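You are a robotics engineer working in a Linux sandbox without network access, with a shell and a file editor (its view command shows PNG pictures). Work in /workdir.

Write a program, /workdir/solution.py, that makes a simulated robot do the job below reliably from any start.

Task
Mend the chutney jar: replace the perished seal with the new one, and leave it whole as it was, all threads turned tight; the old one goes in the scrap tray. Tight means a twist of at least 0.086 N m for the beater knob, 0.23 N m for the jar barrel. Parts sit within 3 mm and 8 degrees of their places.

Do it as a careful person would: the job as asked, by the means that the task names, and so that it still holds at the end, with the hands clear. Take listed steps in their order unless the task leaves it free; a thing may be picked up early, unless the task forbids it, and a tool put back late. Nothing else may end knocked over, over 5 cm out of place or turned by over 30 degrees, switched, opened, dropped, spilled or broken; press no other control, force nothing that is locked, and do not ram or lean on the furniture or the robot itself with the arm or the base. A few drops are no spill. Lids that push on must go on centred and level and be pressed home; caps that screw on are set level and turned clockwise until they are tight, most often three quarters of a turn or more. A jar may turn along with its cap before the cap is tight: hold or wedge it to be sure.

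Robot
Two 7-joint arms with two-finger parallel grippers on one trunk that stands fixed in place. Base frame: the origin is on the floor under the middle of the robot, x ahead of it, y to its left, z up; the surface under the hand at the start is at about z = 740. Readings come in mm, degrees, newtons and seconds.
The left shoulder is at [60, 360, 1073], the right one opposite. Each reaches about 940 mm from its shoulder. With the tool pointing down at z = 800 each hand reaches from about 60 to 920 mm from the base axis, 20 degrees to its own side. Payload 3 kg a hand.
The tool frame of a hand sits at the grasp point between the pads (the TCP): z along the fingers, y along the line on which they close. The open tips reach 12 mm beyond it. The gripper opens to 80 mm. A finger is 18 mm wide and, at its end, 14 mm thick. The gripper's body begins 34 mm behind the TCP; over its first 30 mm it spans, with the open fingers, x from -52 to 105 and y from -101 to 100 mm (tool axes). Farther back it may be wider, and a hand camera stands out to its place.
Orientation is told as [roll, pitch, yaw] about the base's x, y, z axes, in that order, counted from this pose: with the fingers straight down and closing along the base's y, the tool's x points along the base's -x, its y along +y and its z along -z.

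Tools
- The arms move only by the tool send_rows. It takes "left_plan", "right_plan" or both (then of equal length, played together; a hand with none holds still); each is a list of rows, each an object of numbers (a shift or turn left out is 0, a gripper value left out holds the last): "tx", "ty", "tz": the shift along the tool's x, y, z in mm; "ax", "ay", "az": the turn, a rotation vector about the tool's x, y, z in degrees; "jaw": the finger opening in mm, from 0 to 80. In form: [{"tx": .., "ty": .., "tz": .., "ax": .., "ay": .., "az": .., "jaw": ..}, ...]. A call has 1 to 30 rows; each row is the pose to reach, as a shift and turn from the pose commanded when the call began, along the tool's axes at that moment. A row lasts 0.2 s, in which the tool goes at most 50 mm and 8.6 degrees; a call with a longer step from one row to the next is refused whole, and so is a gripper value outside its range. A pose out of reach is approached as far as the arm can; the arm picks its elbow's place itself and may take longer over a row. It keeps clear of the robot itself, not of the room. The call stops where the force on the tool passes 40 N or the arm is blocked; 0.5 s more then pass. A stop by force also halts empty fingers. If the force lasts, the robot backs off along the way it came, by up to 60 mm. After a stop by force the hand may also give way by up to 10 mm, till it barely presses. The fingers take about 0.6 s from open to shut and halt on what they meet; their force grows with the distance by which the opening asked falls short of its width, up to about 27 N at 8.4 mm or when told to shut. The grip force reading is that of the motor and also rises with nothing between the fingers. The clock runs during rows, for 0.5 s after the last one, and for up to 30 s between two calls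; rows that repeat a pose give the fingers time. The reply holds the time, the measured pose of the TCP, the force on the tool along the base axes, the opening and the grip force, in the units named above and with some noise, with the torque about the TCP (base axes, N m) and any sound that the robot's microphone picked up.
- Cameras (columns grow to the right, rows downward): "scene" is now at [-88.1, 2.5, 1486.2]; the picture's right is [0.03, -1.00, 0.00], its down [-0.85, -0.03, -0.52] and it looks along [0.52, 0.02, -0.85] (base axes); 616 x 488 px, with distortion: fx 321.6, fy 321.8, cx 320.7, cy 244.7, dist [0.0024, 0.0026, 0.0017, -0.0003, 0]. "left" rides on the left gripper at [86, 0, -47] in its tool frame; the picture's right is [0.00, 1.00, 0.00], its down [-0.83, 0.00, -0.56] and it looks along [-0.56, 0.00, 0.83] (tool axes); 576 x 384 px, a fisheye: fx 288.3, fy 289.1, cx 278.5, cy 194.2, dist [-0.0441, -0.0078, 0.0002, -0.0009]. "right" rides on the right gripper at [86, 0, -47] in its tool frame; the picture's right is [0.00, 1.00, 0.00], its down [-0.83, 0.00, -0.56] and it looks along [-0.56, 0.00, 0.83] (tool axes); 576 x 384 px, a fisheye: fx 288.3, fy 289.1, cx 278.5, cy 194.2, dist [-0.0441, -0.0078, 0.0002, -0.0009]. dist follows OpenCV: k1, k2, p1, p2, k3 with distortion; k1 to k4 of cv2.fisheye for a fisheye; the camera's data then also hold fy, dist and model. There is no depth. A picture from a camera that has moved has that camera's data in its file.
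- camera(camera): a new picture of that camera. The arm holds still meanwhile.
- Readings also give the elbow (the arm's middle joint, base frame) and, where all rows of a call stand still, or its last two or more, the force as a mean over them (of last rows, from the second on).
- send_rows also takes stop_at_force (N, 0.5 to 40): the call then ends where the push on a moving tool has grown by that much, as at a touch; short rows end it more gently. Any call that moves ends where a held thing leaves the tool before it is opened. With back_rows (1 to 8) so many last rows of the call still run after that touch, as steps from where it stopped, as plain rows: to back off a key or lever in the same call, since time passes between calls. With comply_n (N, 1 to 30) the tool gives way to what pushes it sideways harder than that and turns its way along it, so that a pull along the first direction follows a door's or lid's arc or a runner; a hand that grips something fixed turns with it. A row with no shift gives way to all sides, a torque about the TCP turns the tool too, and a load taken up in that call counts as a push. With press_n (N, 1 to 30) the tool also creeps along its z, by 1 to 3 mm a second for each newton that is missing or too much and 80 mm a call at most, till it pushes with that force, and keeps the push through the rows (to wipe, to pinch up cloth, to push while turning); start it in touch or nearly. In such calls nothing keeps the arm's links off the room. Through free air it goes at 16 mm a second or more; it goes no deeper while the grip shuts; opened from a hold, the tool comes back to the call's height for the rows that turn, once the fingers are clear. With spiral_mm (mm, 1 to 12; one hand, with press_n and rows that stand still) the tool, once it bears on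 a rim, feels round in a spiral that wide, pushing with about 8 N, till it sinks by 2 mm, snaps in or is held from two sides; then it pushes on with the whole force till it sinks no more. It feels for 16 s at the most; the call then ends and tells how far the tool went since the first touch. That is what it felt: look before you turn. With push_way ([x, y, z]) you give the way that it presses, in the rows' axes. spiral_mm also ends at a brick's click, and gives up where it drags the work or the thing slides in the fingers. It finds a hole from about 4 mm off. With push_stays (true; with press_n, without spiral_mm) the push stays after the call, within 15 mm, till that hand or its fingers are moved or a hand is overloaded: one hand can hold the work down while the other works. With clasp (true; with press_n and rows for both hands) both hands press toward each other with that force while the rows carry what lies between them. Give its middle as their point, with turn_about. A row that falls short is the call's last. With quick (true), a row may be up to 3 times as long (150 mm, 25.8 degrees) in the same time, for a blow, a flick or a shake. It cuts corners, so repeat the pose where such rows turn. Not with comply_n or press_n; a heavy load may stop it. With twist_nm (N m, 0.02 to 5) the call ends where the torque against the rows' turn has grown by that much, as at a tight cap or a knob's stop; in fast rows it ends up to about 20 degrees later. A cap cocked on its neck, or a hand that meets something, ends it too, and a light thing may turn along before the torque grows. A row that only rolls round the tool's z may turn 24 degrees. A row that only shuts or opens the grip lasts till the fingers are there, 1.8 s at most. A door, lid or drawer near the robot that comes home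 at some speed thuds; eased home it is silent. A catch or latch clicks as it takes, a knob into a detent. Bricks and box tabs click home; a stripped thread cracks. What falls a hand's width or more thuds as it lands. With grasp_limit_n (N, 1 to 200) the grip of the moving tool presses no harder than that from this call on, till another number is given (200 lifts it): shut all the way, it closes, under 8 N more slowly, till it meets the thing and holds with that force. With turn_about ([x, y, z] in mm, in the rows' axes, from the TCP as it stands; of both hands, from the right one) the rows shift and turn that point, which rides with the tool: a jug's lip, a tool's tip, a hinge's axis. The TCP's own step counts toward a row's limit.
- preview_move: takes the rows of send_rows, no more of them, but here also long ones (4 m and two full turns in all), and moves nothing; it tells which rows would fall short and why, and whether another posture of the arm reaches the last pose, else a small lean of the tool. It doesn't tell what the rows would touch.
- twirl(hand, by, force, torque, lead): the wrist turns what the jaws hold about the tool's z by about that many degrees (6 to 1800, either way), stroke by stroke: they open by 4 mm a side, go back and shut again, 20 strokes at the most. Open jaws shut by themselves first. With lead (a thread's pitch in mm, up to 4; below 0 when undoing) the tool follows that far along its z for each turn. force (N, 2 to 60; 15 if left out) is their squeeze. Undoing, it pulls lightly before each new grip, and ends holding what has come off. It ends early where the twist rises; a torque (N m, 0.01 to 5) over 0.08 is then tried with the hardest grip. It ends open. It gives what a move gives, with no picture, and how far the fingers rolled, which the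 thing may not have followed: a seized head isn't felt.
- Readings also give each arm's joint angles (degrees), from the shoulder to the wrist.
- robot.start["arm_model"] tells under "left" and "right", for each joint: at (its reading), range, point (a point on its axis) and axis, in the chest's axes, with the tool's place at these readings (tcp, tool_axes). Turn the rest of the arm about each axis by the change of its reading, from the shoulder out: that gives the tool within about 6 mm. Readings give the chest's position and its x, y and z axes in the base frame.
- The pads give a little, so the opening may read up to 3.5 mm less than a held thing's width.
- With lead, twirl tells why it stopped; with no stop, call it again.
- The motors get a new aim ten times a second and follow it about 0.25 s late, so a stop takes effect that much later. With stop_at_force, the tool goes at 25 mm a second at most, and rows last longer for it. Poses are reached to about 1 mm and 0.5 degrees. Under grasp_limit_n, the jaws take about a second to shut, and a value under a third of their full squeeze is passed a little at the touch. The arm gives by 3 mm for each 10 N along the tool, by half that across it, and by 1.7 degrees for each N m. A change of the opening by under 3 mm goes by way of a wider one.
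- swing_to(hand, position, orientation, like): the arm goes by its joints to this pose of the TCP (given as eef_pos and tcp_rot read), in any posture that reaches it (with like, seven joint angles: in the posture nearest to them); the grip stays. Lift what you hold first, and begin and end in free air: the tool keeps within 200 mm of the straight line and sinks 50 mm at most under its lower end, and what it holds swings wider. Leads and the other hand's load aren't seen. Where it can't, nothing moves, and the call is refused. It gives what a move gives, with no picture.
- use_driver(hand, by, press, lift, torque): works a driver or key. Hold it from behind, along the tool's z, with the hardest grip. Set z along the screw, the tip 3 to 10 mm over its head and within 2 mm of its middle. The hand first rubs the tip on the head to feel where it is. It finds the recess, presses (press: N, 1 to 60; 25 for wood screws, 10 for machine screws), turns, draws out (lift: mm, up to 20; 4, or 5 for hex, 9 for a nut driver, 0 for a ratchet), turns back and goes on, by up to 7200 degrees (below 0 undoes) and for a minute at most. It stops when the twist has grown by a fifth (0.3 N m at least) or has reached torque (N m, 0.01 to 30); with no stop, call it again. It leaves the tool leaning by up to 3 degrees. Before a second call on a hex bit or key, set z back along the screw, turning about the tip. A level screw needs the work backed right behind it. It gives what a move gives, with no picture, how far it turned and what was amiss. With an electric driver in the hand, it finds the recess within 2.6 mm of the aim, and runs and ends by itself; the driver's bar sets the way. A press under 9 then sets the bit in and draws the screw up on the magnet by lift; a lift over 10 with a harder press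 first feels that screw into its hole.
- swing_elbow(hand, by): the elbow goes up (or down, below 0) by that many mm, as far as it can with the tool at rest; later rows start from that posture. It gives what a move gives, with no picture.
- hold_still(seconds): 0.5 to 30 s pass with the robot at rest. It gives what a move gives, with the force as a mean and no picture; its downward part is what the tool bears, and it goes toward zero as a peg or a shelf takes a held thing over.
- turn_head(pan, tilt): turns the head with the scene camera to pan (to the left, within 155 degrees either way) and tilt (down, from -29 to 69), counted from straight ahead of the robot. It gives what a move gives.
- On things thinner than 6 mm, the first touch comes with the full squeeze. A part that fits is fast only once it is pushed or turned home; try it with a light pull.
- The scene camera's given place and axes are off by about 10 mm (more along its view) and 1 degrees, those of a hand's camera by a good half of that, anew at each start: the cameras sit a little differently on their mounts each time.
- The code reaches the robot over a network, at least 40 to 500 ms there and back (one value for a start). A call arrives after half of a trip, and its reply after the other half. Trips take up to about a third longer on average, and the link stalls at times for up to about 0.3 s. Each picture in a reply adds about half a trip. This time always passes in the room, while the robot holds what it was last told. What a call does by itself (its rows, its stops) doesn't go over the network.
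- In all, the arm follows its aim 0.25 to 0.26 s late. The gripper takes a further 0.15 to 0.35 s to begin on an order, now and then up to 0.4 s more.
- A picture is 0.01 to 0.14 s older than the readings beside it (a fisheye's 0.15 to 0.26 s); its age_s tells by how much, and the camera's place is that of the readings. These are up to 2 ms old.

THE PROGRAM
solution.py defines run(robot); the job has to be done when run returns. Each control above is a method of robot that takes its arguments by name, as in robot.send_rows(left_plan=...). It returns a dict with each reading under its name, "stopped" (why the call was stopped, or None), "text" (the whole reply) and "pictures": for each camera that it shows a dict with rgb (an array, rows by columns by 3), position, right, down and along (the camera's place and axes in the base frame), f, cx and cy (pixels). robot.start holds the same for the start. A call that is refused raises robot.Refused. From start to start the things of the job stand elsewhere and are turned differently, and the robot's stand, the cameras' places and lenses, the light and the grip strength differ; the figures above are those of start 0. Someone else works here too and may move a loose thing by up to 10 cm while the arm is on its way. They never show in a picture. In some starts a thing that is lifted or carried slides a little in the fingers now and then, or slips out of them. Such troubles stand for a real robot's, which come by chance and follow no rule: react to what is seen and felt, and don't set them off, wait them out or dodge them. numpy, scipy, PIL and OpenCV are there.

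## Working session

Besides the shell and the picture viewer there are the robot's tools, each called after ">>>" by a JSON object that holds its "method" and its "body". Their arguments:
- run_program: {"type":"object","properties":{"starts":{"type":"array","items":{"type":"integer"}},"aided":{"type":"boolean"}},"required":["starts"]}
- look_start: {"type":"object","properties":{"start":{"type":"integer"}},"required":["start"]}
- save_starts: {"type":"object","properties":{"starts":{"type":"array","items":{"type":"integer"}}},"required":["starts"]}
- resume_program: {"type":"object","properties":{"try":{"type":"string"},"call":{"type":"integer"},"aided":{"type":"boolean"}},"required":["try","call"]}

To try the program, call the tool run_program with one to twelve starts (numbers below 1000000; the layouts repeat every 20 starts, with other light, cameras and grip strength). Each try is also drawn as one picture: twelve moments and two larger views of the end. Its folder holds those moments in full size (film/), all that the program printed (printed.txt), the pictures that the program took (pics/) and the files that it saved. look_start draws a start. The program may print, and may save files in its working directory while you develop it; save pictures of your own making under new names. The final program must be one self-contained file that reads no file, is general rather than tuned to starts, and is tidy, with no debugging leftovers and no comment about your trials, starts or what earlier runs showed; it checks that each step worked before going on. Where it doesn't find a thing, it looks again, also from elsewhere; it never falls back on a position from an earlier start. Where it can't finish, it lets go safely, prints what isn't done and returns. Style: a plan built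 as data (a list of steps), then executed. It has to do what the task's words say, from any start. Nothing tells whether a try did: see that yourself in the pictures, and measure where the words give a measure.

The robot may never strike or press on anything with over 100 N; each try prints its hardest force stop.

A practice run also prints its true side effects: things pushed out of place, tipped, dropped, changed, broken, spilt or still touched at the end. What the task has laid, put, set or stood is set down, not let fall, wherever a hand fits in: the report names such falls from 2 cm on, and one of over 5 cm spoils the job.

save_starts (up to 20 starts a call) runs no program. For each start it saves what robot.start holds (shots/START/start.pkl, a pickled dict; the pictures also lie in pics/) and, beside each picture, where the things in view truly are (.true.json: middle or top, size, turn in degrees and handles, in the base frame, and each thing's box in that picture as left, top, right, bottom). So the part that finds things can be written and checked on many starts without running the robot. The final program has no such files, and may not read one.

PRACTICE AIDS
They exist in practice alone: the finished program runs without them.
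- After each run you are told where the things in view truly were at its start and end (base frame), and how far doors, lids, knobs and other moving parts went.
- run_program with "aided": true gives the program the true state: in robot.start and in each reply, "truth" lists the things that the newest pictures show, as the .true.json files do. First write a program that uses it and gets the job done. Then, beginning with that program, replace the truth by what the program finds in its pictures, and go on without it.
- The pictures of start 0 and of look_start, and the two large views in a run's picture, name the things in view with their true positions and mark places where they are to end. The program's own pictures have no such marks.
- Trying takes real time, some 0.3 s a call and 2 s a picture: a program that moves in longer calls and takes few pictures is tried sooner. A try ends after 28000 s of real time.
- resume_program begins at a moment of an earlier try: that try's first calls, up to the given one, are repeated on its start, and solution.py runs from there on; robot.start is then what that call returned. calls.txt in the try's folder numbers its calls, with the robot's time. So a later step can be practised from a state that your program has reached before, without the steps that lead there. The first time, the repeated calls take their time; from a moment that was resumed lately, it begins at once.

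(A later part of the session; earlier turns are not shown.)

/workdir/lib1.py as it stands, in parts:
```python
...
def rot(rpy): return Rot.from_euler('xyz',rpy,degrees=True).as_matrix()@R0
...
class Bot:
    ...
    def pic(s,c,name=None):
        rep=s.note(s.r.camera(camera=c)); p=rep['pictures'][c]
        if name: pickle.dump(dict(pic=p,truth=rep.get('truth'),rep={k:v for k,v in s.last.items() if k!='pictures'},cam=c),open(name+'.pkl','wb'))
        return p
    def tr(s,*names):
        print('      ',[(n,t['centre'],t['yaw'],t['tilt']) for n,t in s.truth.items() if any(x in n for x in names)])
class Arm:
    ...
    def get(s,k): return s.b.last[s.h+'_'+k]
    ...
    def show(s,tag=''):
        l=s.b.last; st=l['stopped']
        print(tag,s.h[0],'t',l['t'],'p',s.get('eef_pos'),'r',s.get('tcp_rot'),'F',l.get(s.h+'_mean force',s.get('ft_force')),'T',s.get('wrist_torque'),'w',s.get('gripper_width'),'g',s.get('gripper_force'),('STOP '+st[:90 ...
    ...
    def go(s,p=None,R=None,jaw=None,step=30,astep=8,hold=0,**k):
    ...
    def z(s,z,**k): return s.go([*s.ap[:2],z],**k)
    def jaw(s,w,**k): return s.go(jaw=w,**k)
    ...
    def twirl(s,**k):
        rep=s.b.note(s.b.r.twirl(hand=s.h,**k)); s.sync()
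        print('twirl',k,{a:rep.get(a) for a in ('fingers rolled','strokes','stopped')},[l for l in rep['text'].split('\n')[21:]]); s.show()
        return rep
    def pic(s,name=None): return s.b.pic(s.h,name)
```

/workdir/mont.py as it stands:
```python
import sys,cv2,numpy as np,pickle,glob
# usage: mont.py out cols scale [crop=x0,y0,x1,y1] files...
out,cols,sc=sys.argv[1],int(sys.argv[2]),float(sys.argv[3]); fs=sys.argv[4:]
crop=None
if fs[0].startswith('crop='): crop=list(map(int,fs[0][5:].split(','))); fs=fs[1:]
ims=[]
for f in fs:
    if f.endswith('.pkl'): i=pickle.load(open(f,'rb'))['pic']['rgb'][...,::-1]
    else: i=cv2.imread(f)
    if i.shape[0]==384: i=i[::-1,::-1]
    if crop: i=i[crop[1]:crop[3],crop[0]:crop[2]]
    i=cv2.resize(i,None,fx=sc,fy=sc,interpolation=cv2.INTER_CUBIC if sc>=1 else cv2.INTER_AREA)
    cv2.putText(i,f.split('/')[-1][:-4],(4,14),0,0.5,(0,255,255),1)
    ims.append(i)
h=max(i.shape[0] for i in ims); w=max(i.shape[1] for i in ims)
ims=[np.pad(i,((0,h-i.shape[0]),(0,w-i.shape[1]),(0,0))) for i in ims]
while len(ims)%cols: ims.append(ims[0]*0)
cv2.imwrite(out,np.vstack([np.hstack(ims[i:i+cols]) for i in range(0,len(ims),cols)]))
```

View /workdir/tmp/b.png

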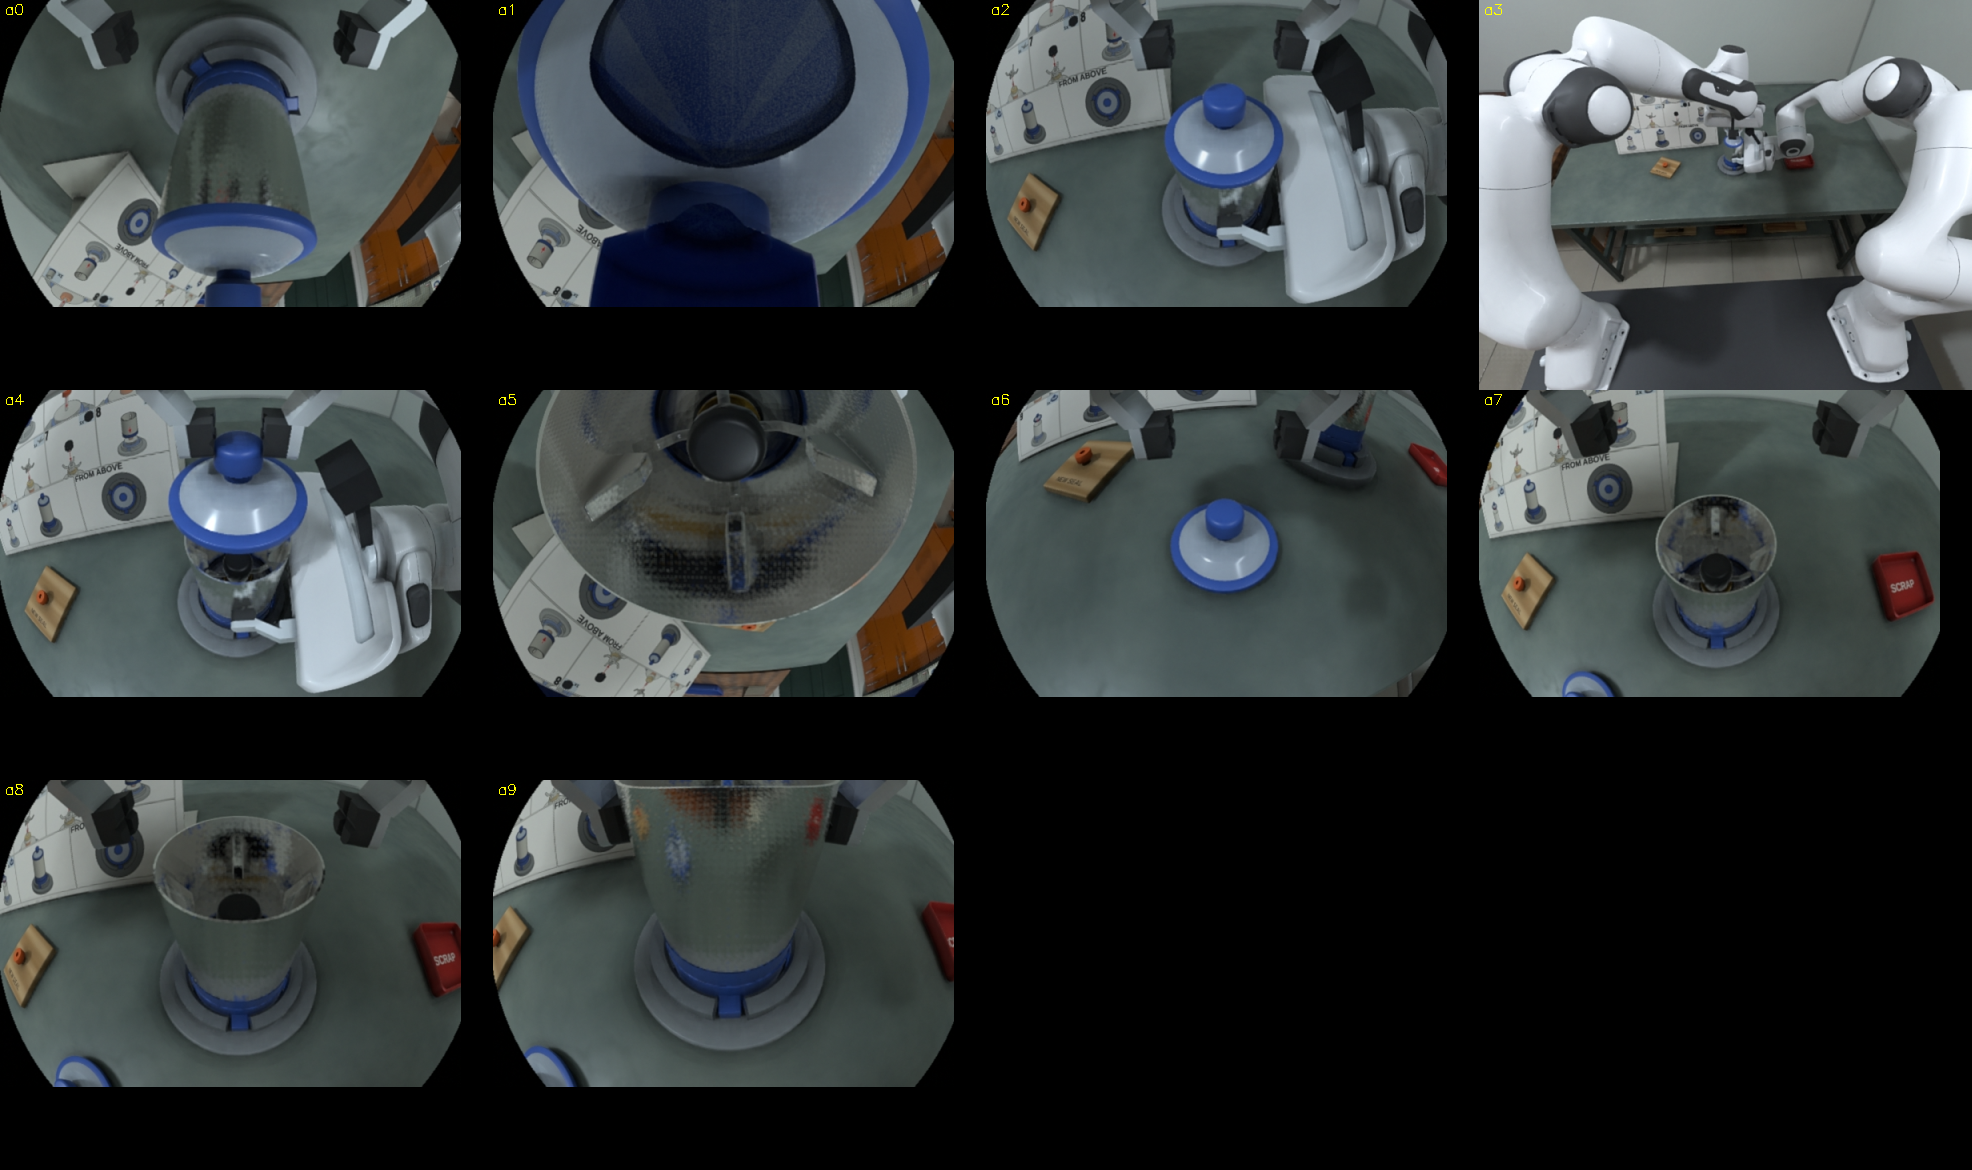

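```bash
cd /workdir; for r in runs/*; do echo $r $(stat -c %y $r/solution.py | cut -c12-19) $(stat -c %y $r/calls.txt | cut -c12-19) $(stat -c %y $r/film.png | cut -c12-19) $(tail -1 $r/calls.txt); done; stat -c '%y %n' runs/009_start5/*.pkl | cut -c12-19,36-; cat > solution.py <<'EOF'
import sys,os,time
sys.path.insert(0,'/workdir')
from lib1 import *
def run(robot):
    b=Bot(robot); L,R=b.L,b.R
    J=np.array([641,-42.]); print(time.ctime())
    R.twirl(by=-1080,force=20,lead=-3); R.pic('a0'); b.tr('barrel','foot','holder'); print(time.ctime())
    R.go([*J,870],step=3); R.show(); R.go([*J,940],step=15); R.pic('a1'); b.tr('barrel','foot','holder')
    P=J+[-130,-150]
    R.go([*P,940],0); R.z(830); R.z(805,step=2,stop_at_force=3); R.show('down'); R.jaw(80); R.z(900); R.pic('a2')
    R.go([*J,900],0,jaw=40); R.pic('a3'); b.tr('barrel','foot','holder','knob')
    K=np.array(b.truth['beater knob']['centre'][:2])
    R.go([*K,850]); R.pic('a4'); R.go([*K,835],stop_at_force=3); R.show(); R.jaw(0); R.show('knob'); R.pic('a5'); print(time.ctime())
    for i in range(1,8):
        R.go(None,i*5,hold=2); R.show('turn')
    R.pic(); b.tr('knob','beater','washer','foot'); print(time.ctime())
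    R.twirl(by=-1800,force=25,lead=-1); R.pic('a6');  b.tr('knob','beater','washer','foot'); print(time.ctime())
EOF
```

```text
runs/002_start5 05:36:59 00:00:00 00:00:00 16 20.2 s camera
runs/003_start5 05:38:44 00:00:00 00:00:00 44 66.2 s camera
runs/004_start5 05:42:00 00:00:00 00:00:00 25 83.5 s camera
runs/005_start5 05:45:47 00:00:00 00:00:00 20 38.2 s camera
runs/006_start5 05:48:59 00:00:00 00:00:00 475 634.4 s camera
runs/007_start5 06:09:07 00:00:00 00:00:00 29 90.2 s preview_move
runs/008_start5 06:11:02 00:00:00 00:00:00 75 110.9 s camera
runs/009_start5 06:18:04 00:00:00 00:00:00 63 88.2 s camera
06:18:13 runs/009_start5/a0.pkl
06:18:18 runs/009_start5/a1.pkl
06:18:36 runs/009_start5/a2.pkl
06:18:49 runs/009_start5/a3.pkl
06:20:05 runs/009_start5/a4.pkl
06:20:08 runs/009_start5/a5.pkl
06:20:32 runs/009_start5/a6.pkl
06:20:41 runs/009_start5/a7.pkl
06:20:45 runs/009_start5/a8.pkl
06:20:54 runs/009_start5/a9.pkl
```

>>> {"method": "resume_program", "body": {"try": "runs/009_start5", "call": 63, "aided": true}}

```text
start 5: the program ran to its end; ended at 245 s after 29 calls; force stops 0; side effects: none; picture: runs/010_start5/film.png
truly, at the start (base frame, mm): jar holder middle [641.0, -42.0, 754.0], turned -89.0 degrees; jar foot middle [636.0, -42.0, 790.0], turned -89.0 degrees; new seal middle [638.0, 229.0, 760.0], turned -114.0 degrees; jar barrel middle [641.0, -42.0, 822.0], turned -89.0 degrees; chutney jar lid middle [641.0, -42.0, 879.0], turned -89.0 degrees; scrap top [648.0, -307.0, 744.0], turned -87.0 degrees; chutney jar leaflet middle [840.0, 234.0, 873.0], turned -85.0 degrees; spares board middle [638.0, 229.0, 751.0], turned -114.0 degrees; scrap tray middle [648.0, -307.0, 751.0], turned -87.0 degrees
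truly, at the end (base frame, mm): jar holder middle [641.0, -42.0, 754.0], turned -88.0 degrees; jar foot middle [637.0, -43.0, 790.0], turned -89.0 degrees; new seal middle [638.0, 229.0, 760.0], turned -114.0 degrees; nylon washer middle [642.0, -43.0, 800.0], turned -89.0 degrees; thrust washer middle [642.0, -43.0, 806.0], turned -89.0 degrees; wire beater middle [641.0, -43.0, 815.0], turned -89.0 degrees; beater knob middle [642.0, -43.0, 828.0], turned 155.0 degrees; jar barrel middle [511.0, -192.0, 784.0], turned 90.0 degrees; chutney jar lid middle [519.0, 88.0, 759.0], turned -88.0 degrees; perished seal middle [642.0, -43.0, 792.0], turned -90.0 degrees; scrap top [648.0, -307.0, 744.0], turned -87.0 degrees; scrap tray middle [648.0, -307.0, 751.0], turned -87.0 degrees; spares board middle [638.0, 229.0, 751.0], turned -114.0 degrees; chutney jar leaflet middle [840.0, 234.0, 873.0], turned -85.0 degrees
older', [641.0, -42.0, 754.0], -88.0, 0), ('jar foot', [636.0, -43.0, 790.0], -88.0, 0), ('jar barrel', [641.0, -42.0, 912.0], -19.0, 1)]
down r t 155.9 p [511.8, -192.0, 813.3] r [0.0, 0.2, 0.0] F [-0.9, -0.5, -0.6] T [0.01, -0.03, 0.01] w 67.0 g 26.9 STOP stopped in row 10 (right hand): the force on the tool changed by as much as was asked; the 
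       [('jar holder', [641.0, -42.0, 754.0], -88.0, 0), ('jar foot', [636.0, -43.0, 790.0], -88.0, 0), ('jar barrel', [511.0, -192.0, 784.0], 90.0, 0), ('beater knob', [640.0, -42.0, 826.0], -88.0, 0)]
 r t 164.9 p [639.9, -41.7, 835.4] r [0.1, -0.1, 0.1] F [0.5, 0.1, -0.1] T [0.04, 0.03, 0.0] w 40.0 g 0.2  
knob r t 166.3 p [639.9, -42.0, 835.5] r [0.0, -0.1, 0.1] F [-0.09, -0.21, 0.17] T [-0.05, -0.01, 0.03] w 21.4 g 26.9  
Tue Dec 22 06:29:20 2026
turn r t 168.1 p [640.3, -42.1, 835.5] r [0.0, -0.1, 5.0] F [0.96, -0.14, -0.06] T [-0.04, -0.06, -0.01] w 21.4 g 26.7  
turn r t 169.5 p [640.2, -42.0, 835.6] r [-0.2, -0.2, 10.0] F [0.57, -0.66, -0.04] T [0.03, 0.0, 0.03] w 21.4 g 26.9  
turn r t 171.0 p [640.3, -42.0, 835.6] r [-0.2, -0.1, 15.2] F [0.57, -0.57, 0.32] T [0.06, -0.02, -0.01] w 21.4 g 27.2  
turn r t 172.5 p [640.1, -42.1, 835.7] r [-0.2, -0.2, 20.0] F [0.95, -0.18, 0.2] T [-0.02, 0.01, 0.02] w 21.4 g 26.7  
turn r t 173.9 p [640.2, -42.3, 835.3] r [0.0, 0.2, 24.9] F [0.31, -0.54, 0.31] T [0.06, -0.02, 0.02] w 21.4 g 26.7  
turn r t 175.3 p [639.7, -41.6, 835.4] r [0.2, 0.0, 30.0] F [0.95, -0.43, 0.12] T [-0.07, -0.01, 0.01] w 21.4 g 26.7  
turn r t 176.7 p [639.9, -41.8, 835.5] r [0.1, 0.0, 35.0] F [-0.25, 0.11, 0.03] T [0.03, -0.02, 0.03] w 21.4 g 26.8  
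       [('jar foot', [636.0, -42.0, 790.0], -88.0, 0), ('nylon washer', [640.0, -41.0, 800.0], -87.0, 0), ('wire beater', [640.0, -41.0, 815.0], -87.0, 0), ('thrust washer', [640.0, -41.0, 806.0], -87.0, 0), ('beater knob', [640.0, -41.0, 826.0], -53.0, 0)]
Tue Dec 22 06:29:54 2026
twirl {'by': -1800, 'force': 25, 'lead': -1} {'fingers rolled': -930.0, 'strokes': 6, 'stopped': None} ['head pan, tilt: [-3.1, 53.1]', 'fingers rolled: -930.0', 'strokes: 6']
 r t 244.7 p [640.5, -43.1, 839.3] r [0.6, -0.3, -115.2] F [-0.07, 0.01, -0.22] T [-0.01, 0.01, 0.02] w 34.2 g 0.1  
       [('jar foot', [637.0, -43.0, 790.0], -89.0, 0), ('nylon washer', [642.0, -43.0, 800.0], -89.0, 0), ('wire beater', [641.0, -43.0, 815.0], -89.0, 0), ('thrust washer', [642.0, -43.0, 806.0], -89.0, 0), ('beater knob', [642.0, -43.0, 828.0], 155.0, 0)]
Tue Dec 22 06:33:36 2026
```

```bash
cd /workdir; R=$(ls -d runs/* | tail -1); cat $R/printed.txt | cut -c1-350 | head -12;  python3 mont.py tmp/b.png 4 0.8 $R/a[0-9].pkl
```

```text
Tue Dec 22 06:26:30 2026
twirl {'by': -1080, 'force': 20, 'lead': -3} {'fingers rolled': -770.0, 'strokes': 5, 'stopped': 'it has come off its thread and is still held'} ['strokes: 5', 'stopped: it has come off its thread and is still held']
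 r t 139.3 p [640.4, -42.6, 862.5] r [0.2, 0.0, -108.9] F [0.1, -0.2, -0.9] T [0.0, -0.01, -0.04] w 67.1 g 16.5 STOP it has come off its thread and is still held 
       [('jar holder', [641.0, -42.0, 754.0], -88.0, 0), ('jar foot', [636.0, -43.0, 790.0], -88.0, 0), ('jar barrel', [640.0, -43.0, 834.0], -19.0, 1)]
Tue Dec 22 06:28:23 2026
 r t 141.1 p [640.5, -41.9, 870.2] r [0.2, 0.0, -108.9] F [-0.6, 0.5, -0.8] T [-0.01, 0.0, 0.02] w 67.1 g 27.4  
       [('jar holder', [641.0, -42.0, 754.0], -88.0, 0), ('jar foot', [636.0, -43.0, 790.0], -88.0, 0), ('jar barrel', [641.0, -42.0, 912.0], -19.0, 1)]
down r t 155.9 p [511.8, -192.0, 813.3] r [0.0, 0.2, 0.0] F [-0.9, -0.5, -0.6] T [0.01, -0.03, 0.01] w 67.0 g 26.9 STOP stopped in row 10 (right hand): the force on the tool changed by as much as was asked; the 
       [('jar holder', [641.0, -42.0, 754.0], -88.0, 0), ('jar foot', [636.0, -43.0, 790.0], -88.0, 0), ('jar barrel', [511.0, -192.0, 784.0], 90.0, 0), ('beater knob', [640.0, -42.0, 826.0], -88.0, 0)]
 r t 164.9 p [639.9, -41.7, 835.4] r [0.1, -0.1, 0.1] F [0.5, 0.1, -0.1] T [0.04, 0.03, 0.0] w 40.0 g 0.2  
knob r t 166.3 p [639.9, -42.0, 835.5] r [0.0, -0.1, 0.1] F [-0.09, -0.21, 0.17] T [-0.05, -0.01, 0.03] w 21.4 g 26.9  
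Tue Dec 22 06:29:20 2026
```

View /workdir/tmp/b.png

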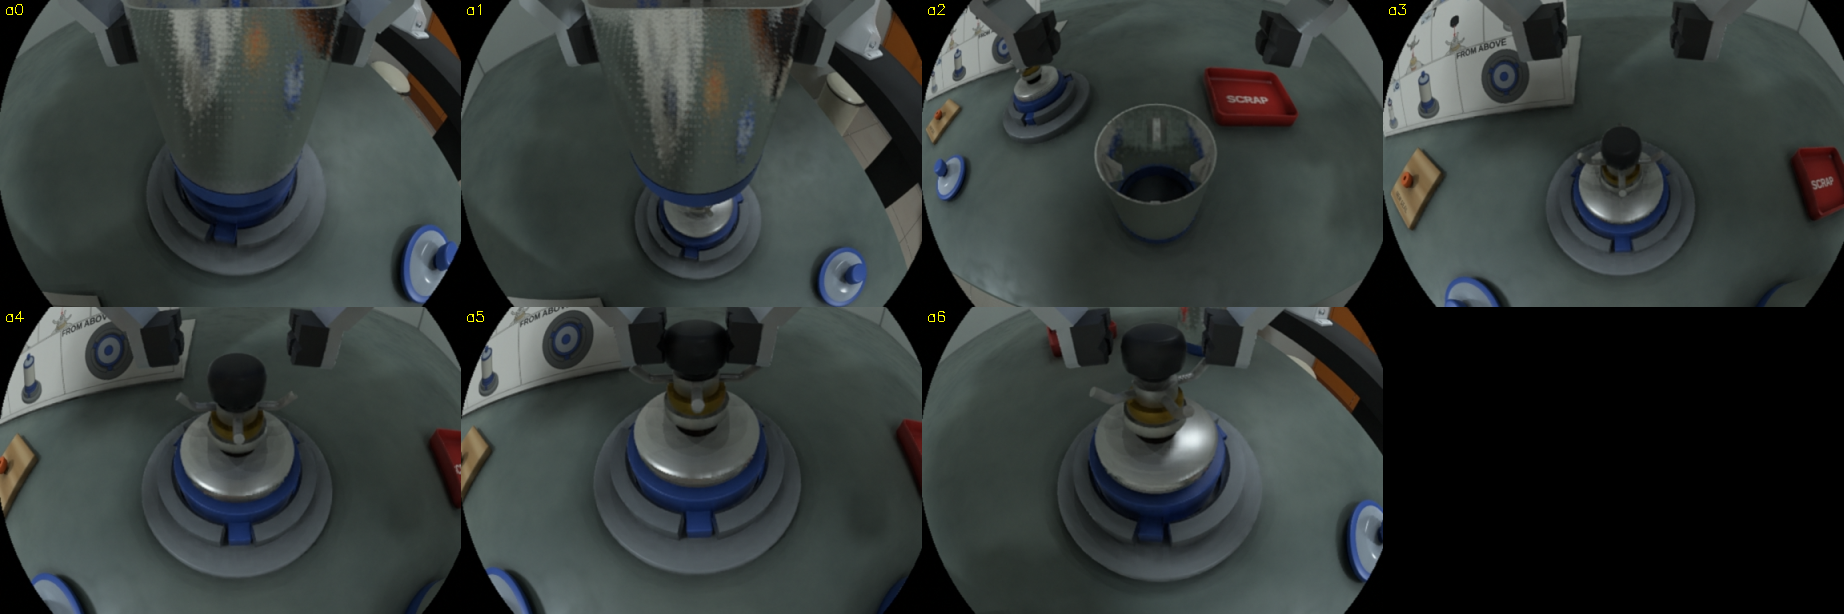

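```bash
cd /workdir; tail -2 runs/010_start5/calls.txt; cat > solution.py <<'EOF'
import sys,os,time
sys.path.insert(0,'/workdir')
from lib1 import *
def run(robot):
    b=Bot(robot); L,R=b.L,b.R
    K=np.array([641,-42.3]); print(time.ctime(),R.yaw)
    R.go([*K,838],R.yaw)
    R.go(None,-30,astep=23)
    for i in range(8):
        R.jaw(0,grasp_limit_n=15); z=R.ap[2]
        R.go([*K,z+0.6],190,astep=23,quick=True); R.show('turned')
        R.z(z+0.6+3,hold=3); R.show('pull'); b.tr('knob','foot')
        if R.get('mean force')[2]>-0.8: break
        R.z(z+0.6); R.jaw(32); R.go(None,-30,astep=23); b.tr('knob','foot')
    print(time.ctime())
    R.pic('a0'); b.tr('knob','foot'); R.z(R.ap[2]+20,step=5); R.go(None,0,astep=23); R.pic('a1'); b.tr('knob','foot','beater')
    P=np.array([500,-60.])
    R.go([*P,R.ap[2]]); R.z(765); R.z(750,step=2,stop_at_force=2); R.show('down'); R.jaw(40); R.z(790); R.pic('a2'); R.z(860); b.tr('knob')
    R.go([*K,860]); R.pic('a3'); R.go([*K,840]); R.pic('a4'); R.go([K[0]+55,K[1],855],rot([0,30,0])); R.pic('a5');R.go([*K,845],45); R.pic('a6')
    print(time.ctime())
EOF
```

```text
91 244.7 s twirl
92 245.0 s camera
```

>>> {"method": "resume_program", "body": {"try": "runs/010_start5", "call": 92, "aided": true}}

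```text
start 5: the program ran to its end; ended at 349 s after 67 calls; force stops 1, the hardest at 40 N; side effects: none; picture: runs/011_start5/film.png
truly, at the start (base frame, mm): jar holder middle [641.0, -42.0, 754.0], turned -89.0 degrees; jar foot middle [636.0, -42.0, 790.0], turned -89.0 degrees; new seal middle [638.0, 229.0, 760.0], turned -114.0 degrees; jar barrel middle [641.0, -42.0, 822.0], turned -89.0 degrees; chutney jar lid middle [641.0, -42.0, 879.0], turned -89.0 degrees; scrap top [648.0, -307.0, 744.0], turned -87.0 degrees; chutney jar leaflet middle [840.0, 234.0, 873.0], turned -85.0 degrees; spares board middle [638.0, 229.0, 751.0], turned -114.0 degrees; scrap tray middle [648.0, -307.0, 751.0], turned -87.0 degrees
truly, at the end (base frame, mm): jar holder middle [641.0, -42.0, 754.0], turned -88.0 degrees; jar foot middle [636.0, -43.0, 790.0], turned -88.0 degrees; new seal middle [638.0, 229.0, 760.0], turned -114.0 degrees; nylon washer middle [641.0, -42.0, 800.0], turned -89.0 degrees; thrust washer middle [641.0, -42.0, 806.0], turned -89.0 degrees; wire beater middle [641.0, -42.0, 815.0], turned -89.0 degrees; beater knob middle [500.0, -59.0, 749.0], turned -156.0 degrees; jar barrel middle [511.0, -193.0, 784.0], turned 90.0 degrees; chutney jar lid middle [519.0, 88.0, 759.0], turned -88.0 degrees; perished seal middle [641.0, -42.0, 792.0], turned -89.0 degrees; scrap top [648.0, -307.0, 744.0], turned -87.0 degrees; scrap tray middle [648.0, -307.0, 751.0], turned -87.0 degrees; spares board middle [638.0, 229.0, 751.0], turned -114.0 degrees; chutney jar leaflet middle [840.0, 234.0, 873.0], turned -85.0 degrees
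] w 22.3 g 12.4  
       [('jar foot', [637.0, -42.0, 793.0], -87.0, 0), ('beater knob', [641.0, -42.0, 832.0], -124.0, 0)]
       [('jar foot', [637.0, -42.0, 790.0], -87.0, 0), ('beater knob', [641.0, -42.0, 830.0], -124.0, 0)]
turned r t 281.8 p [641.3, -42.3, 840.8] r [0.0, -0.1, -169.8] F [0.8, 0.1, 0.2] T [0.05, 0.02, -0.03] w 21.9 g 15.7  
pull r t 283.4 p [641.0, -42.5, 842.4] r [0.1, 0.0, -169.8] F [-0.07, 0.23, -1.82] T [0.01, -0.01, -0.01] w 21.9 g 15.2  
       [('jar foot', [636.0, -43.0, 792.0], -87.0, 0), ('beater knob', [641.0, -42.0, 832.0], 96.0, 0)]
       [('jar foot', [636.0, -43.0, 790.0], -87.0, 0), ('beater knob', [641.0, -42.0, 830.0], 96.0, 0)]
turned r t 294.8 p [641.4, -42.7, 840.9] r [0.0, 0.2, -169.8] F [-0.9, 0.2, 0.3] T [-0.03, 0.01, -0.02] w 22.0 g 13.6  
pull r t 296.4 p [641.2, -42.8, 843.0] r [-0.1, 0.2, -170.0] F [0.39, 0.06, -1.91] T [-0.02, 0.0, -0.02] w 22.0 g 12.4  
       [('jar foot', [637.0, -43.0, 793.0], -87.0, 0), ('beater knob', [641.0, -43.0, 833.0], -44.0, 0)]
       [('jar foot', [637.0, -43.0, 790.0], -87.0, 0), ('beater knob', [642.0, -42.0, 831.0], -44.0, 0)]
turned r t 307.6 p [641.3, -41.6, 841.8] r [0.4, 0.0, -169.9] F [0.4, -0.4, 0.6] T [0.03, -0.02, -0.02] w 21.9 g 13.0  
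pull r t 309.2 p [641.1, -41.6, 842.8] r [0.4, -0.1, -170.1] F [0.01, 0.07, -1.73] T [0.0, 0.01, -0.01] w 21.9 g 12.9  
       [('jar foot', [636.0, -42.0, 792.0], -87.0, 0), ('beater knob', [641.0, -42.0, 833.0], 175.0, 0)]
       [('jar foot', [636.0, -42.0, 790.0], -87.0, 0), ('beater knob', [641.0, -42.0, 832.0], 175.0, 0)]
turned r t 320.5 p [641.5, -42.9, 842.4] r [0.3, -0.1, -170.0] F [-0.4, 1.0, 0.0] T [0.02, 0.0, 0.0] w 22.0 g 14.9  
pull r t 322.1 p [641.2, -42.9, 845.3] r [0.3, 0.0, -170.1] F [0.14, -0.45, -0.09] T [0.02, 0.02, 0.0] w 22.0 g 16.0  
       [('jar foot', [636.0, -43.0, 790.0], -88.0, 0), ('beater knob', [641.0, -43.0, 835.0], 34.0, 0)]
Tue Dec 22 06:46:04 2026
       [('jar foot', [636.0, -43.0, 790.0], -88.0, 0), ('beater knob', [641.0, -43.0, 835.0], 34.0, 0)]
       [('jar foot', [636.0, -43.0, 790.0], -88.0, 0), ('wire beater', [641.0, -42.0, 815.0], -89.0, 0), ('beater knob', [641.0, -42.0, 855.0], -155.0, 0)]
down r t 335.8 p [499.8, -59.2, 759.3] r [0.0, 0.1, 0.0] F [-0.1, 0.5, -0.4] T [-0.03, -0.02, 0.02] w 22.0 g 15.5 STOP stopped in row 16 (right hand): the force on the tool changed by as much as was asked; the 
       [('beater knob', [500.0, -59.0, 749.0], -156.0, 0)]
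Tue Dec 22 06:46:53 2026
```

```bash
cd /workdir; R=$(ls -d runs/* | tail -1); cat $R/printed.txt | cut -c1-250 | head -40;  python3 mont.py tmp/b.png 4 1.6 crop=150,0,450,250 $R/a[0-9].pkl
```

```text
Tue Dec 22 06:42:17 2026 244.80000000000004
turned r t 255.6 p [640.9, -42.1, 838.5] r [0.0, 0.1, -169.6] F [-0.2, -0.3, -0.6] T [0.01, -0.03, 0.01] w 22.4 g 13.5  
pull r t 257.2 p [640.9, -42.0, 841.2] r [0.1, 0.1, -169.8] F [0.02, -0.08, -2.05] T [-0.02, -0.01, 0.0] w 22.4 g 13.2  
       [('jar foot', [636.0, -43.0, 793.0], -88.0, 0), ('beater knob', [640.0, -42.0, 832.0], 15.0, 0)]
       [('jar foot', [636.0, -43.0, 790.0], -87.0, 0), ('beater knob', [640.0, -42.0, 829.0], 15.0, 0)]
turned r t 268.5 p [640.7, -41.9, 839.3] r [-0.1, 0.2, -169.7] F [0.5, 0.5, 0.2] T [0.04, -0.02, -0.02] w 22.3 g 13.5  
pull r t 270.1 p [640.9, -42.1, 841.8] r [0.0, 0.3, -169.9] F [0.12, -0.28, -1.78] T [0.01, -0.01, -0.03] w 22.3 g 12.4  
       [('jar foot', [637.0, -42.0, 793.0], -87.0, 0), ('beater knob', [641.0, -42.0, 832.0], -124.0, 0)]
       [('jar foot', [637.0, -42.0, 790.0], -87.0, 0), ('beater knob', [641.0, -42.0, 830.0], -124.0, 0)]
turned r t 281.8 p [641.3, -42.3, 840.8] r [0.0, -0.1, -169.8] F [0.8, 0.1, 0.2] T [0.05, 0.02, -0.03] w 21.9 g 15.7  
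pull r t 283.4 p [641.0, -42.5, 842.4] r [0.1, 0.0, -169.8] F [-0.07, 0.23, -1.82] T [0.01, -0.01, -0.01] w 21.9 g 15.2  
       [('jar foot', [636.0, -43.0, 792.0], -87.0, 0), ('beater knob', [641.0, -42.0, 832.0], 96.0, 0)]
       [('jar foot', [636.0, -43.0, 790.0], -87.0, 0), ('beater knob', [641.0, -42.0, 830.0], 96.0, 0)]
turned r t 294.8 p [641.4, -42.7, 840.9] r [0.0, 0.2, -169.8] F [-0.9, 0.2, 0.3] T [-0.03, 0.01, -0.02] w 22.0 g 13.6  
pull r t 296.4 p [641.2, -42.8, 843.0] r [-0.1, 0.2, -170.0] F [0.39, 0.06, -1.91] T [-0.02, 0.0, -0.02] w 22.0 g 12.4  
       [('jar foot', [637.0, -43.0, 793.0], -87.0, 0), ('beater knob', [641.0, -43.0, 833.0], -44.0, 0)]
       [('jar foot', [637.0, -43.0, 790.0], -87.0, 0), ('beater knob', [642.0, -42.0, 831.0], -44.0, 0)]
turned r t 307.6 p [641.3, -41.6, 841.8] r [0.4, 0.0, -169.9] F [0.4, -0.4, 0.6] T [0.03, -0.02, -0.02] w 21.9 g 13.0  
pull r t 309.2 p [641.1, -41.6, 842.8] r [0.4, -0.1, -170.1] F [0.01, 0.07, -1.73] T [0.0, 0.01, -0.01] w 21.9 g 12.9  
       [('jar foot', [636.0, -42.0, 792.0], -87.0, 0), ('beater knob', [641.0, -42.0, 833.0], 175.0, 0)]
       [('jar foot', [636.0, -42.0, 790.0], -87.0, 0), ('beater knob', [641.0, -42.0, 832.0], 175.0, 0)]
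turned r t 320.5 p [641.5, -42.9, 842.4] r [0.3, -0.1, -170.0] F [-0.4, 1.0, 0.0] T [0.02, 0.0, 0.0] w 22.0 g 14.9  
pull r t 322.1 p [641.2, -42.9, 845.3] r [0.3, 0.0, -170.1] F [0.14, -0.45, -0.09] T [0.02, 0.02, 0.0] w 22.0 g 16.0  
       [('jar foot', [636.0, -43.0, 790.0], -88.0, 0), ('beater knob', [641.0, -43.0, 835.0], 34.0, 0)]
Tue Dec 22 06:46:04 2026
       [('jar foot', [636.0, -43.0, 790.0], -88.0, 0), ('beater knob', [641.0, -43.0, 835.0], 34.0, 0)]
       [('jar foot', [636.0, -43.0, 790.0], -88.0, 0), ('wire beater', [641.0, -42.0, 815.0], -89.0, 0), ('beater knob', [641.0, -42.0, 855.0], -155.0, 0)]
down r t 335.8 p [499.8, -59.2, 759.3] r [0.0, 0.1, 0.0] F [-0.1, 0.5, -0.4] T [-0.03, -0.02, 0.02] w 22.0 g 15.5 STOP stopped in row 16 (right hand): the force on the tool changed by as much as was asked; the 
       [('beater knob', [500.0, -59.0, 749.0], -156.0, 0)]
Tue Dec 22 06:46:53 2026
```

View /workdir/tmp/b.png

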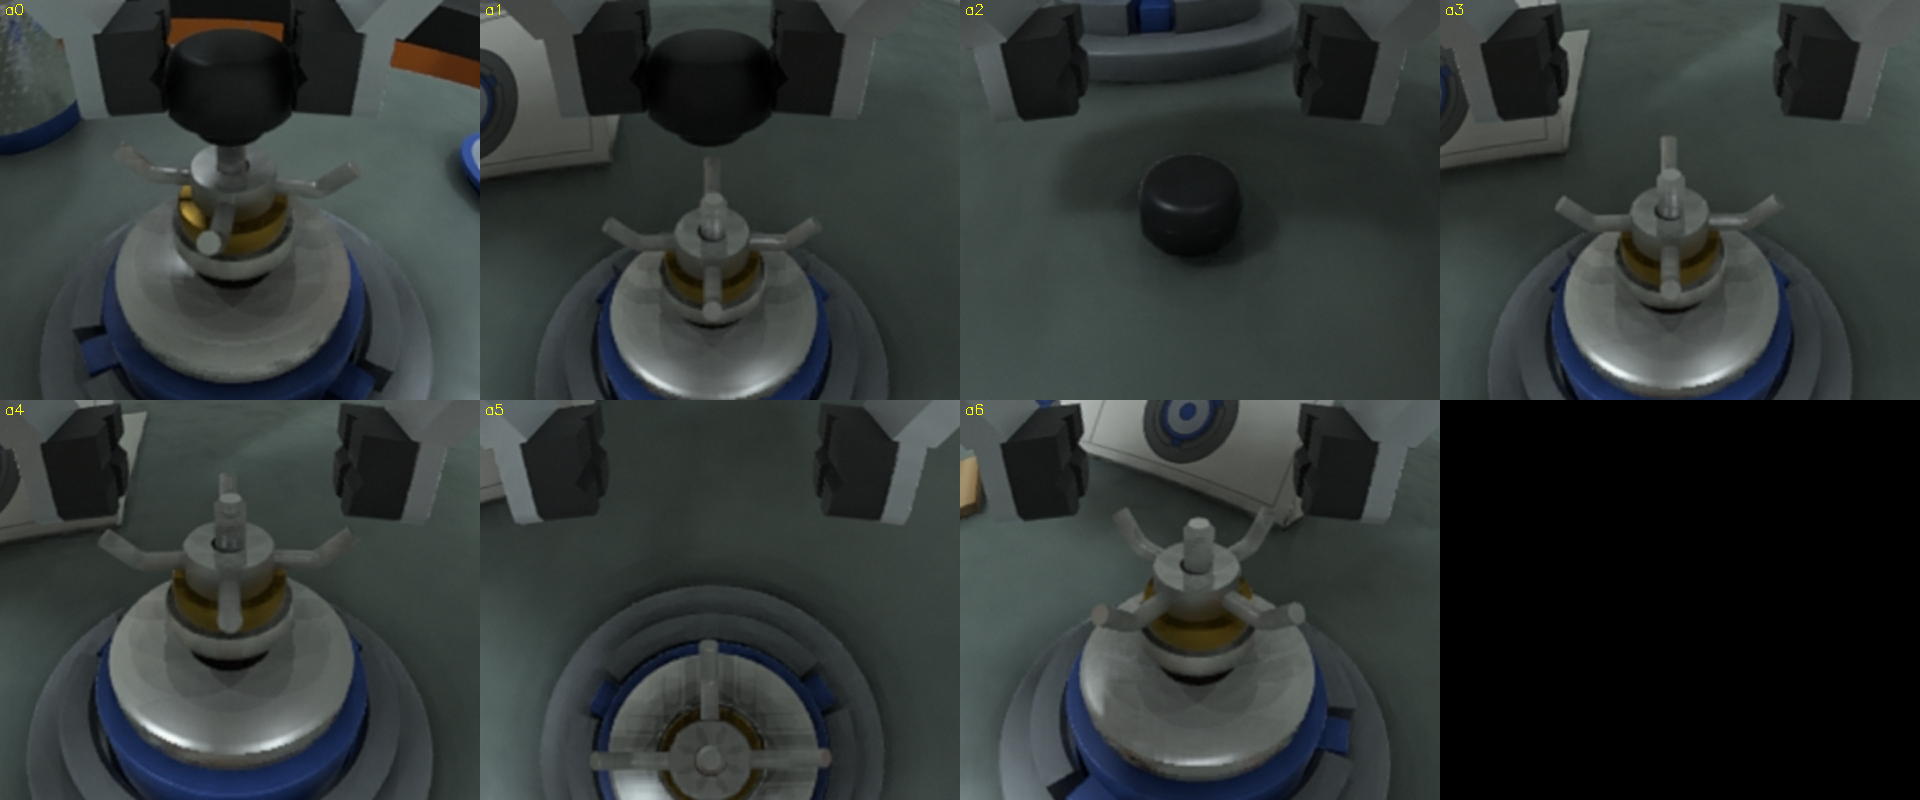

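```bash
cd /workdir; cat > solution.py <<'EOF'
import sys,os,time
sys.path.insert(0,'/workdir')
from lib1 import *
def run(robot):
    b=Bot(robot); L,R=b.L,b.R
    print(time.ctime())
    J=np.array(b.truth['jar holder']['centre'][:2]); B=np.array(b.truth['spares board']['centre'][:2]); T=np.array(b.truth['scrap tray']['centre'][:2])
    L.go([400,330,1090],-15,hold=1); R.go([400,-250,1090],15,hold=1); L.pic('sl'); R.pic('sr')
    for A,s in ((R,1),(L,-1)):
        A.go([*J,1000],0,step=45,hold=1); A.pic(A.h+'0')
        A.go([*J,925],-50*s,step=45,astep=23,quick=True,hold=1); A.pic(A.h+'1')
        A.go([*J,925],40*s,astep=23,hold=1); A.pic(A.h+'2')
        A.go([*J,925],130*s,astep=23,hold=1); A.pic(A.h+'3')
        A.go([*J,960],0,astep=23,quick=True)
        if s==1:
            A.go([*T,900],0,step=45,hold=1); A.pic('tray'); A.go([400,-300,1090],step=45)
        else:
            A.go([B[0]-10,B[1],960],0,step=45); A.go([*B,860],0,step=45,hold=1); A.pic('board0'); A.z(800,hold=1); A.pic('board1')
    print(time.ctime())
EOF
```

```text
(no output)
```

>>> {"method": "run_program", "body": {"starts": [0,1,2,13], "aided": true}}

```text
start 0: the program ran to its end; ended at 33 s after 30 calls; force stops 0; side effects: none; picture: runs/012_start0/film.png
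truly, at the start (base frame, mm): jar holder middle [465.0, -62.0, 754.0], turned -64.0 degrees; jar foot middle [460.0, -64.0, 790.0], turned -64.0 degrees; new seal middle [555.0, 230.0, 760.0], turned -116.0 degrees; jar barrel middle [465.0, -62.0, 822.0], turned -64.0 degrees; chutney jar lid middle [465.0, -62.0, 879.0], turned -64.0 degrees; scrap top [646.0, -69.0, 744.0], turned -49.0 degrees; chutney jar leaflet middle [834.0, 221.0, 873.0], turned -91.0 degrees; spares board middle [555.0, 230.0, 751.0], turned -116.0 degrees; scrap tray middle [646.0, -69.0, 751.0], turned -49.0 degrees
truly, at the end (base frame, mm): jar holder middle [465.0, -62.0, 754.0], turned -64.0 degrees; jar foot middle [460.0, -64.0, 790.0], turned -64.0 degrees; new seal middle [555.0, 230.0, 760.0], turned -116.0 degrees; jar barrel middle [465.0, -62.0, 822.0], turned -64.0 degrees; chutney jar lid middle [465.0, -62.0, 879.0], turned -64.0 degrees; scrap top [646.0, -69.0, 744.0], turned -49.0 degrees; spares board middle [555.0, 230.0, 751.0], turned -116.0 degrees; chutney jar leaflet middle [834.0, 221.0, 873.0], turned -91.0 degrees; scrap tray middle [646.0, -69.0, 751.0], turned -49.0 degrees
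Tue Dec 22 06:49:35 2026
Tue Dec 22 06:50:32 2026

start 1: the program ran to its end; ended at 35 s after 30 calls; force stops 0; side effects: none; picture: runs/012_start1/film.png
truly, at the start (base frame, mm): jar holder middle [600.0, 134.0, 754.0], turned -50.0 degrees; jar foot middle [596.0, 131.0, 790.0], turned -50.0 degrees; new seal middle [540.0, 417.0, 760.0], turned -92.0 degrees; jar barrel middle [600.0, 134.0, 822.0], turned -50.0 degrees; chutney jar lid middle [600.0, 134.0, 879.0], turned -50.0 degrees; scrap top [579.0, -172.0, 744.0], turned -126.0 degrees; spares board middle [540.0, 417.0, 751.0], turned -92.0 degrees; scrap tray middle [579.0, -172.0, 751.0], turned -126.0 degrees
truly, at the end (base frame, mm): jar holder middle [600.0, 134.0, 754.0], turned -50.0 degrees; jar foot middle [596.0, 131.0, 790.0], turned -50.0 degrees; new seal middle [540.0, 417.0, 760.0], turned -92.0 degrees; jar barrel middle [600.0, 134.0, 822.0], turned -50.0 degrees; chutney jar lid middle [600.0, 134.0, 879.0], turned -50.0 degrees; scrap top [579.0, -172.0, 744.0], turned -126.0 degrees; spares board middle [540.0, 417.0, 751.0], turned -92.0 degrees; chutney jar leaflet middle [830.0, 354.0, 873.0], turned -92.0 degrees; scrap tray middle [579.0, -172.0, 751.0], turned -126.0 degrees
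Tue Dec 22 06:49:35 2026
Tue Dec 22 06:50:33 2026

start 2: the program crashed; ended at 24 s after 21 calls; force stops 0; side effects: none; picture: runs/012_start2/film.png
truly, at the start (base frame, mm): jar holder middle [762.0, -71.0, 754.0], turned -35.0 degrees; jar foot middle [759.0, -74.0, 790.0], turned -35.0 degrees; new seal middle [726.0, 234.0, 760.0], turned -87.0 degrees; jar barrel middle [762.0, -71.0, 822.0], turned -35.0 degrees; chutney jar lid middle [762.0, -71.0, 879.0], turned -35.0 degrees; scrap top [719.0, -288.0, 744.0], turned -85.0 degrees; spares board middle [726.0, 234.0, 751.0], turned -87.0 degrees; scrap tray middle [719.0, -288.0, 751.0], turned -85.0 degrees; chutney jar leaflet middle [989.0, 145.0, 873.0], turned -90.0 degrees
truly, at the end (base frame, mm): jar holder middle [762.0, -71.0, 754.0], turned -35.0 degrees; jar foot middle [759.0, -74.0, 790.0], turned -35.0 degrees; new seal middle [726.0, 234.0, 760.0], turned -87.0 degrees; jar barrel middle [762.0, -71.0, 822.0], turned -35.0 degrees; chutney jar lid middle [762.0, -71.0, 879.0], turned -35.0 degrees; scrap top [719.0, -288.0, 744.0], turned -85.0 degrees; scrap tray middle [719.0, -288.0, 751.0], turned -85.0 degrees; chutney jar leaflet middle [989.0, 145.0, 873.0], turned -90.0 degrees; spares board middle [726.0, 234.0, 751.0], turned -87.0 degrees
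Tue Dec 22 06:49:34 2026
Traceback (most recent call last):
  File "solution.py", line 12, in run
    A.go([*J,925],40*s,astep=23,hold=1); A.pic(A.h+'2')
    ~~~~^^^^^^^^^^^^^^^^^^^^^^^^^^^^^^^
  File "/workdir/lib1.py", line 68, in go
    rep=s.send(poses[i:i+30],jaw,**k)
  File "/workdir/lib1.py", line 48, in send
    rep=s.b.note(s.b.r.send_rows(**{s.h+'_plan':rows},**k))
                 ~~~~~~~~~~~~~~~^^^^^^^^^^^^^^^^^^^^^^^^^^
Refused: row 1 steps farther than a row can; nothing moved

start 13: the program ran to its end; ended at 31 s after 30 calls; force stops 0; side effects: none; picture: runs/012_start13/film.png
truly, at the start (base frame, mm): jar holder middle [412.0, 97.0, 754.0], turned -132.0 degrees; jar foot middle [408.0, 100.0, 790.0], turned -132.0 degrees; new seal middle [523.0, 405.0, 760.0], turned -103.0 degrees; jar barrel middle [412.0, 97.0, 822.0], turned -132.0 degrees; chutney jar lid middle [412.0, 97.0, 879.0], turned -132.0 degrees; scrap top [566.0, -132.0, 744.0], turned -92.0 degrees; spares board middle [523.0, 405.0, 751.0], turned -103.0 degrees; chutney jar leaflet middle [794.0, 309.0, 873.0], turned -95.0 degrees; scrap tray middle [566.0, -132.0, 751.0], turned -92.0 degrees
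truly, at the end (base frame, mm): jar holder middle [412.0, 97.0, 754.0], turned -132.0 degrees; jar foot middle [408.0, 100.0, 790.0], turned -132.0 degrees; new seal middle [523.0, 405.0, 760.0], turned -103.0 degrees; jar barrel middle [412.0, 97.0, 822.0], turned -132.0 degrees; chutney jar lid middle [412.0, 97.0, 879.0], turned -132.0 degrees; scrap top [566.0, -132.0, 744.0], turned -92.0 degrees; spares board middle [523.0, 405.0, 751.0], turned -103.0 degrees; chutney jar leaflet middle [794.0, 309.0, 873.0], turned -95.0 degrees; scrap tray middle [566.0, -132.0, 751.0], turned -92.0 degrees
Tue Dec 22 06:49:36 2026
Tue Dec 22 06:50:30 2026
```

```bash
cd /workdir; for R in $(ls -d runs/* | tail -4); do echo $R; cat $R/printed.txt; done; R=$(ls -d runs/* | tail -1); python3 mont.py tmp/b.png 4 0.8 $R/*.pkl
```

```text
runs/012_start0
Tue Dec 22 06:49:35 2026
Tue Dec 22 06:50:32 2026
runs/012_start1
Tue Dec 22 06:49:35 2026
Tue Dec 22 06:50:33 2026
runs/012_start13
Tue Dec 22 06:49:36 2026
Tue Dec 22 06:50:30 2026
runs/012_start2
Tue Dec 22 06:49:34 2026
Traceback (most recent call last):
  File "solution.py", line 12, in run
    A.go([*J,925],40*s,astep=23,hold=1); A.pic(A.h+'2')
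    ~~~~^^^^^^^^^^^^^^^^^^^^^^^^^^^^^^^
  File "/workdir/lib1.py", line 68, in go
    rep=s.send(poses[i:i+30],jaw,**k)
  File "/workdir/lib1.py", line 48, in send
    rep=s.b.note(s.b.r.send_rows(**{s.h+'_plan':rows},**k))
                 ~~~~~~~~~~~~~~~^^^^^^^^^^^^^^^^^^^^^^^^^^
Refused: row 1 steps farther than a row can; nothing moved
```

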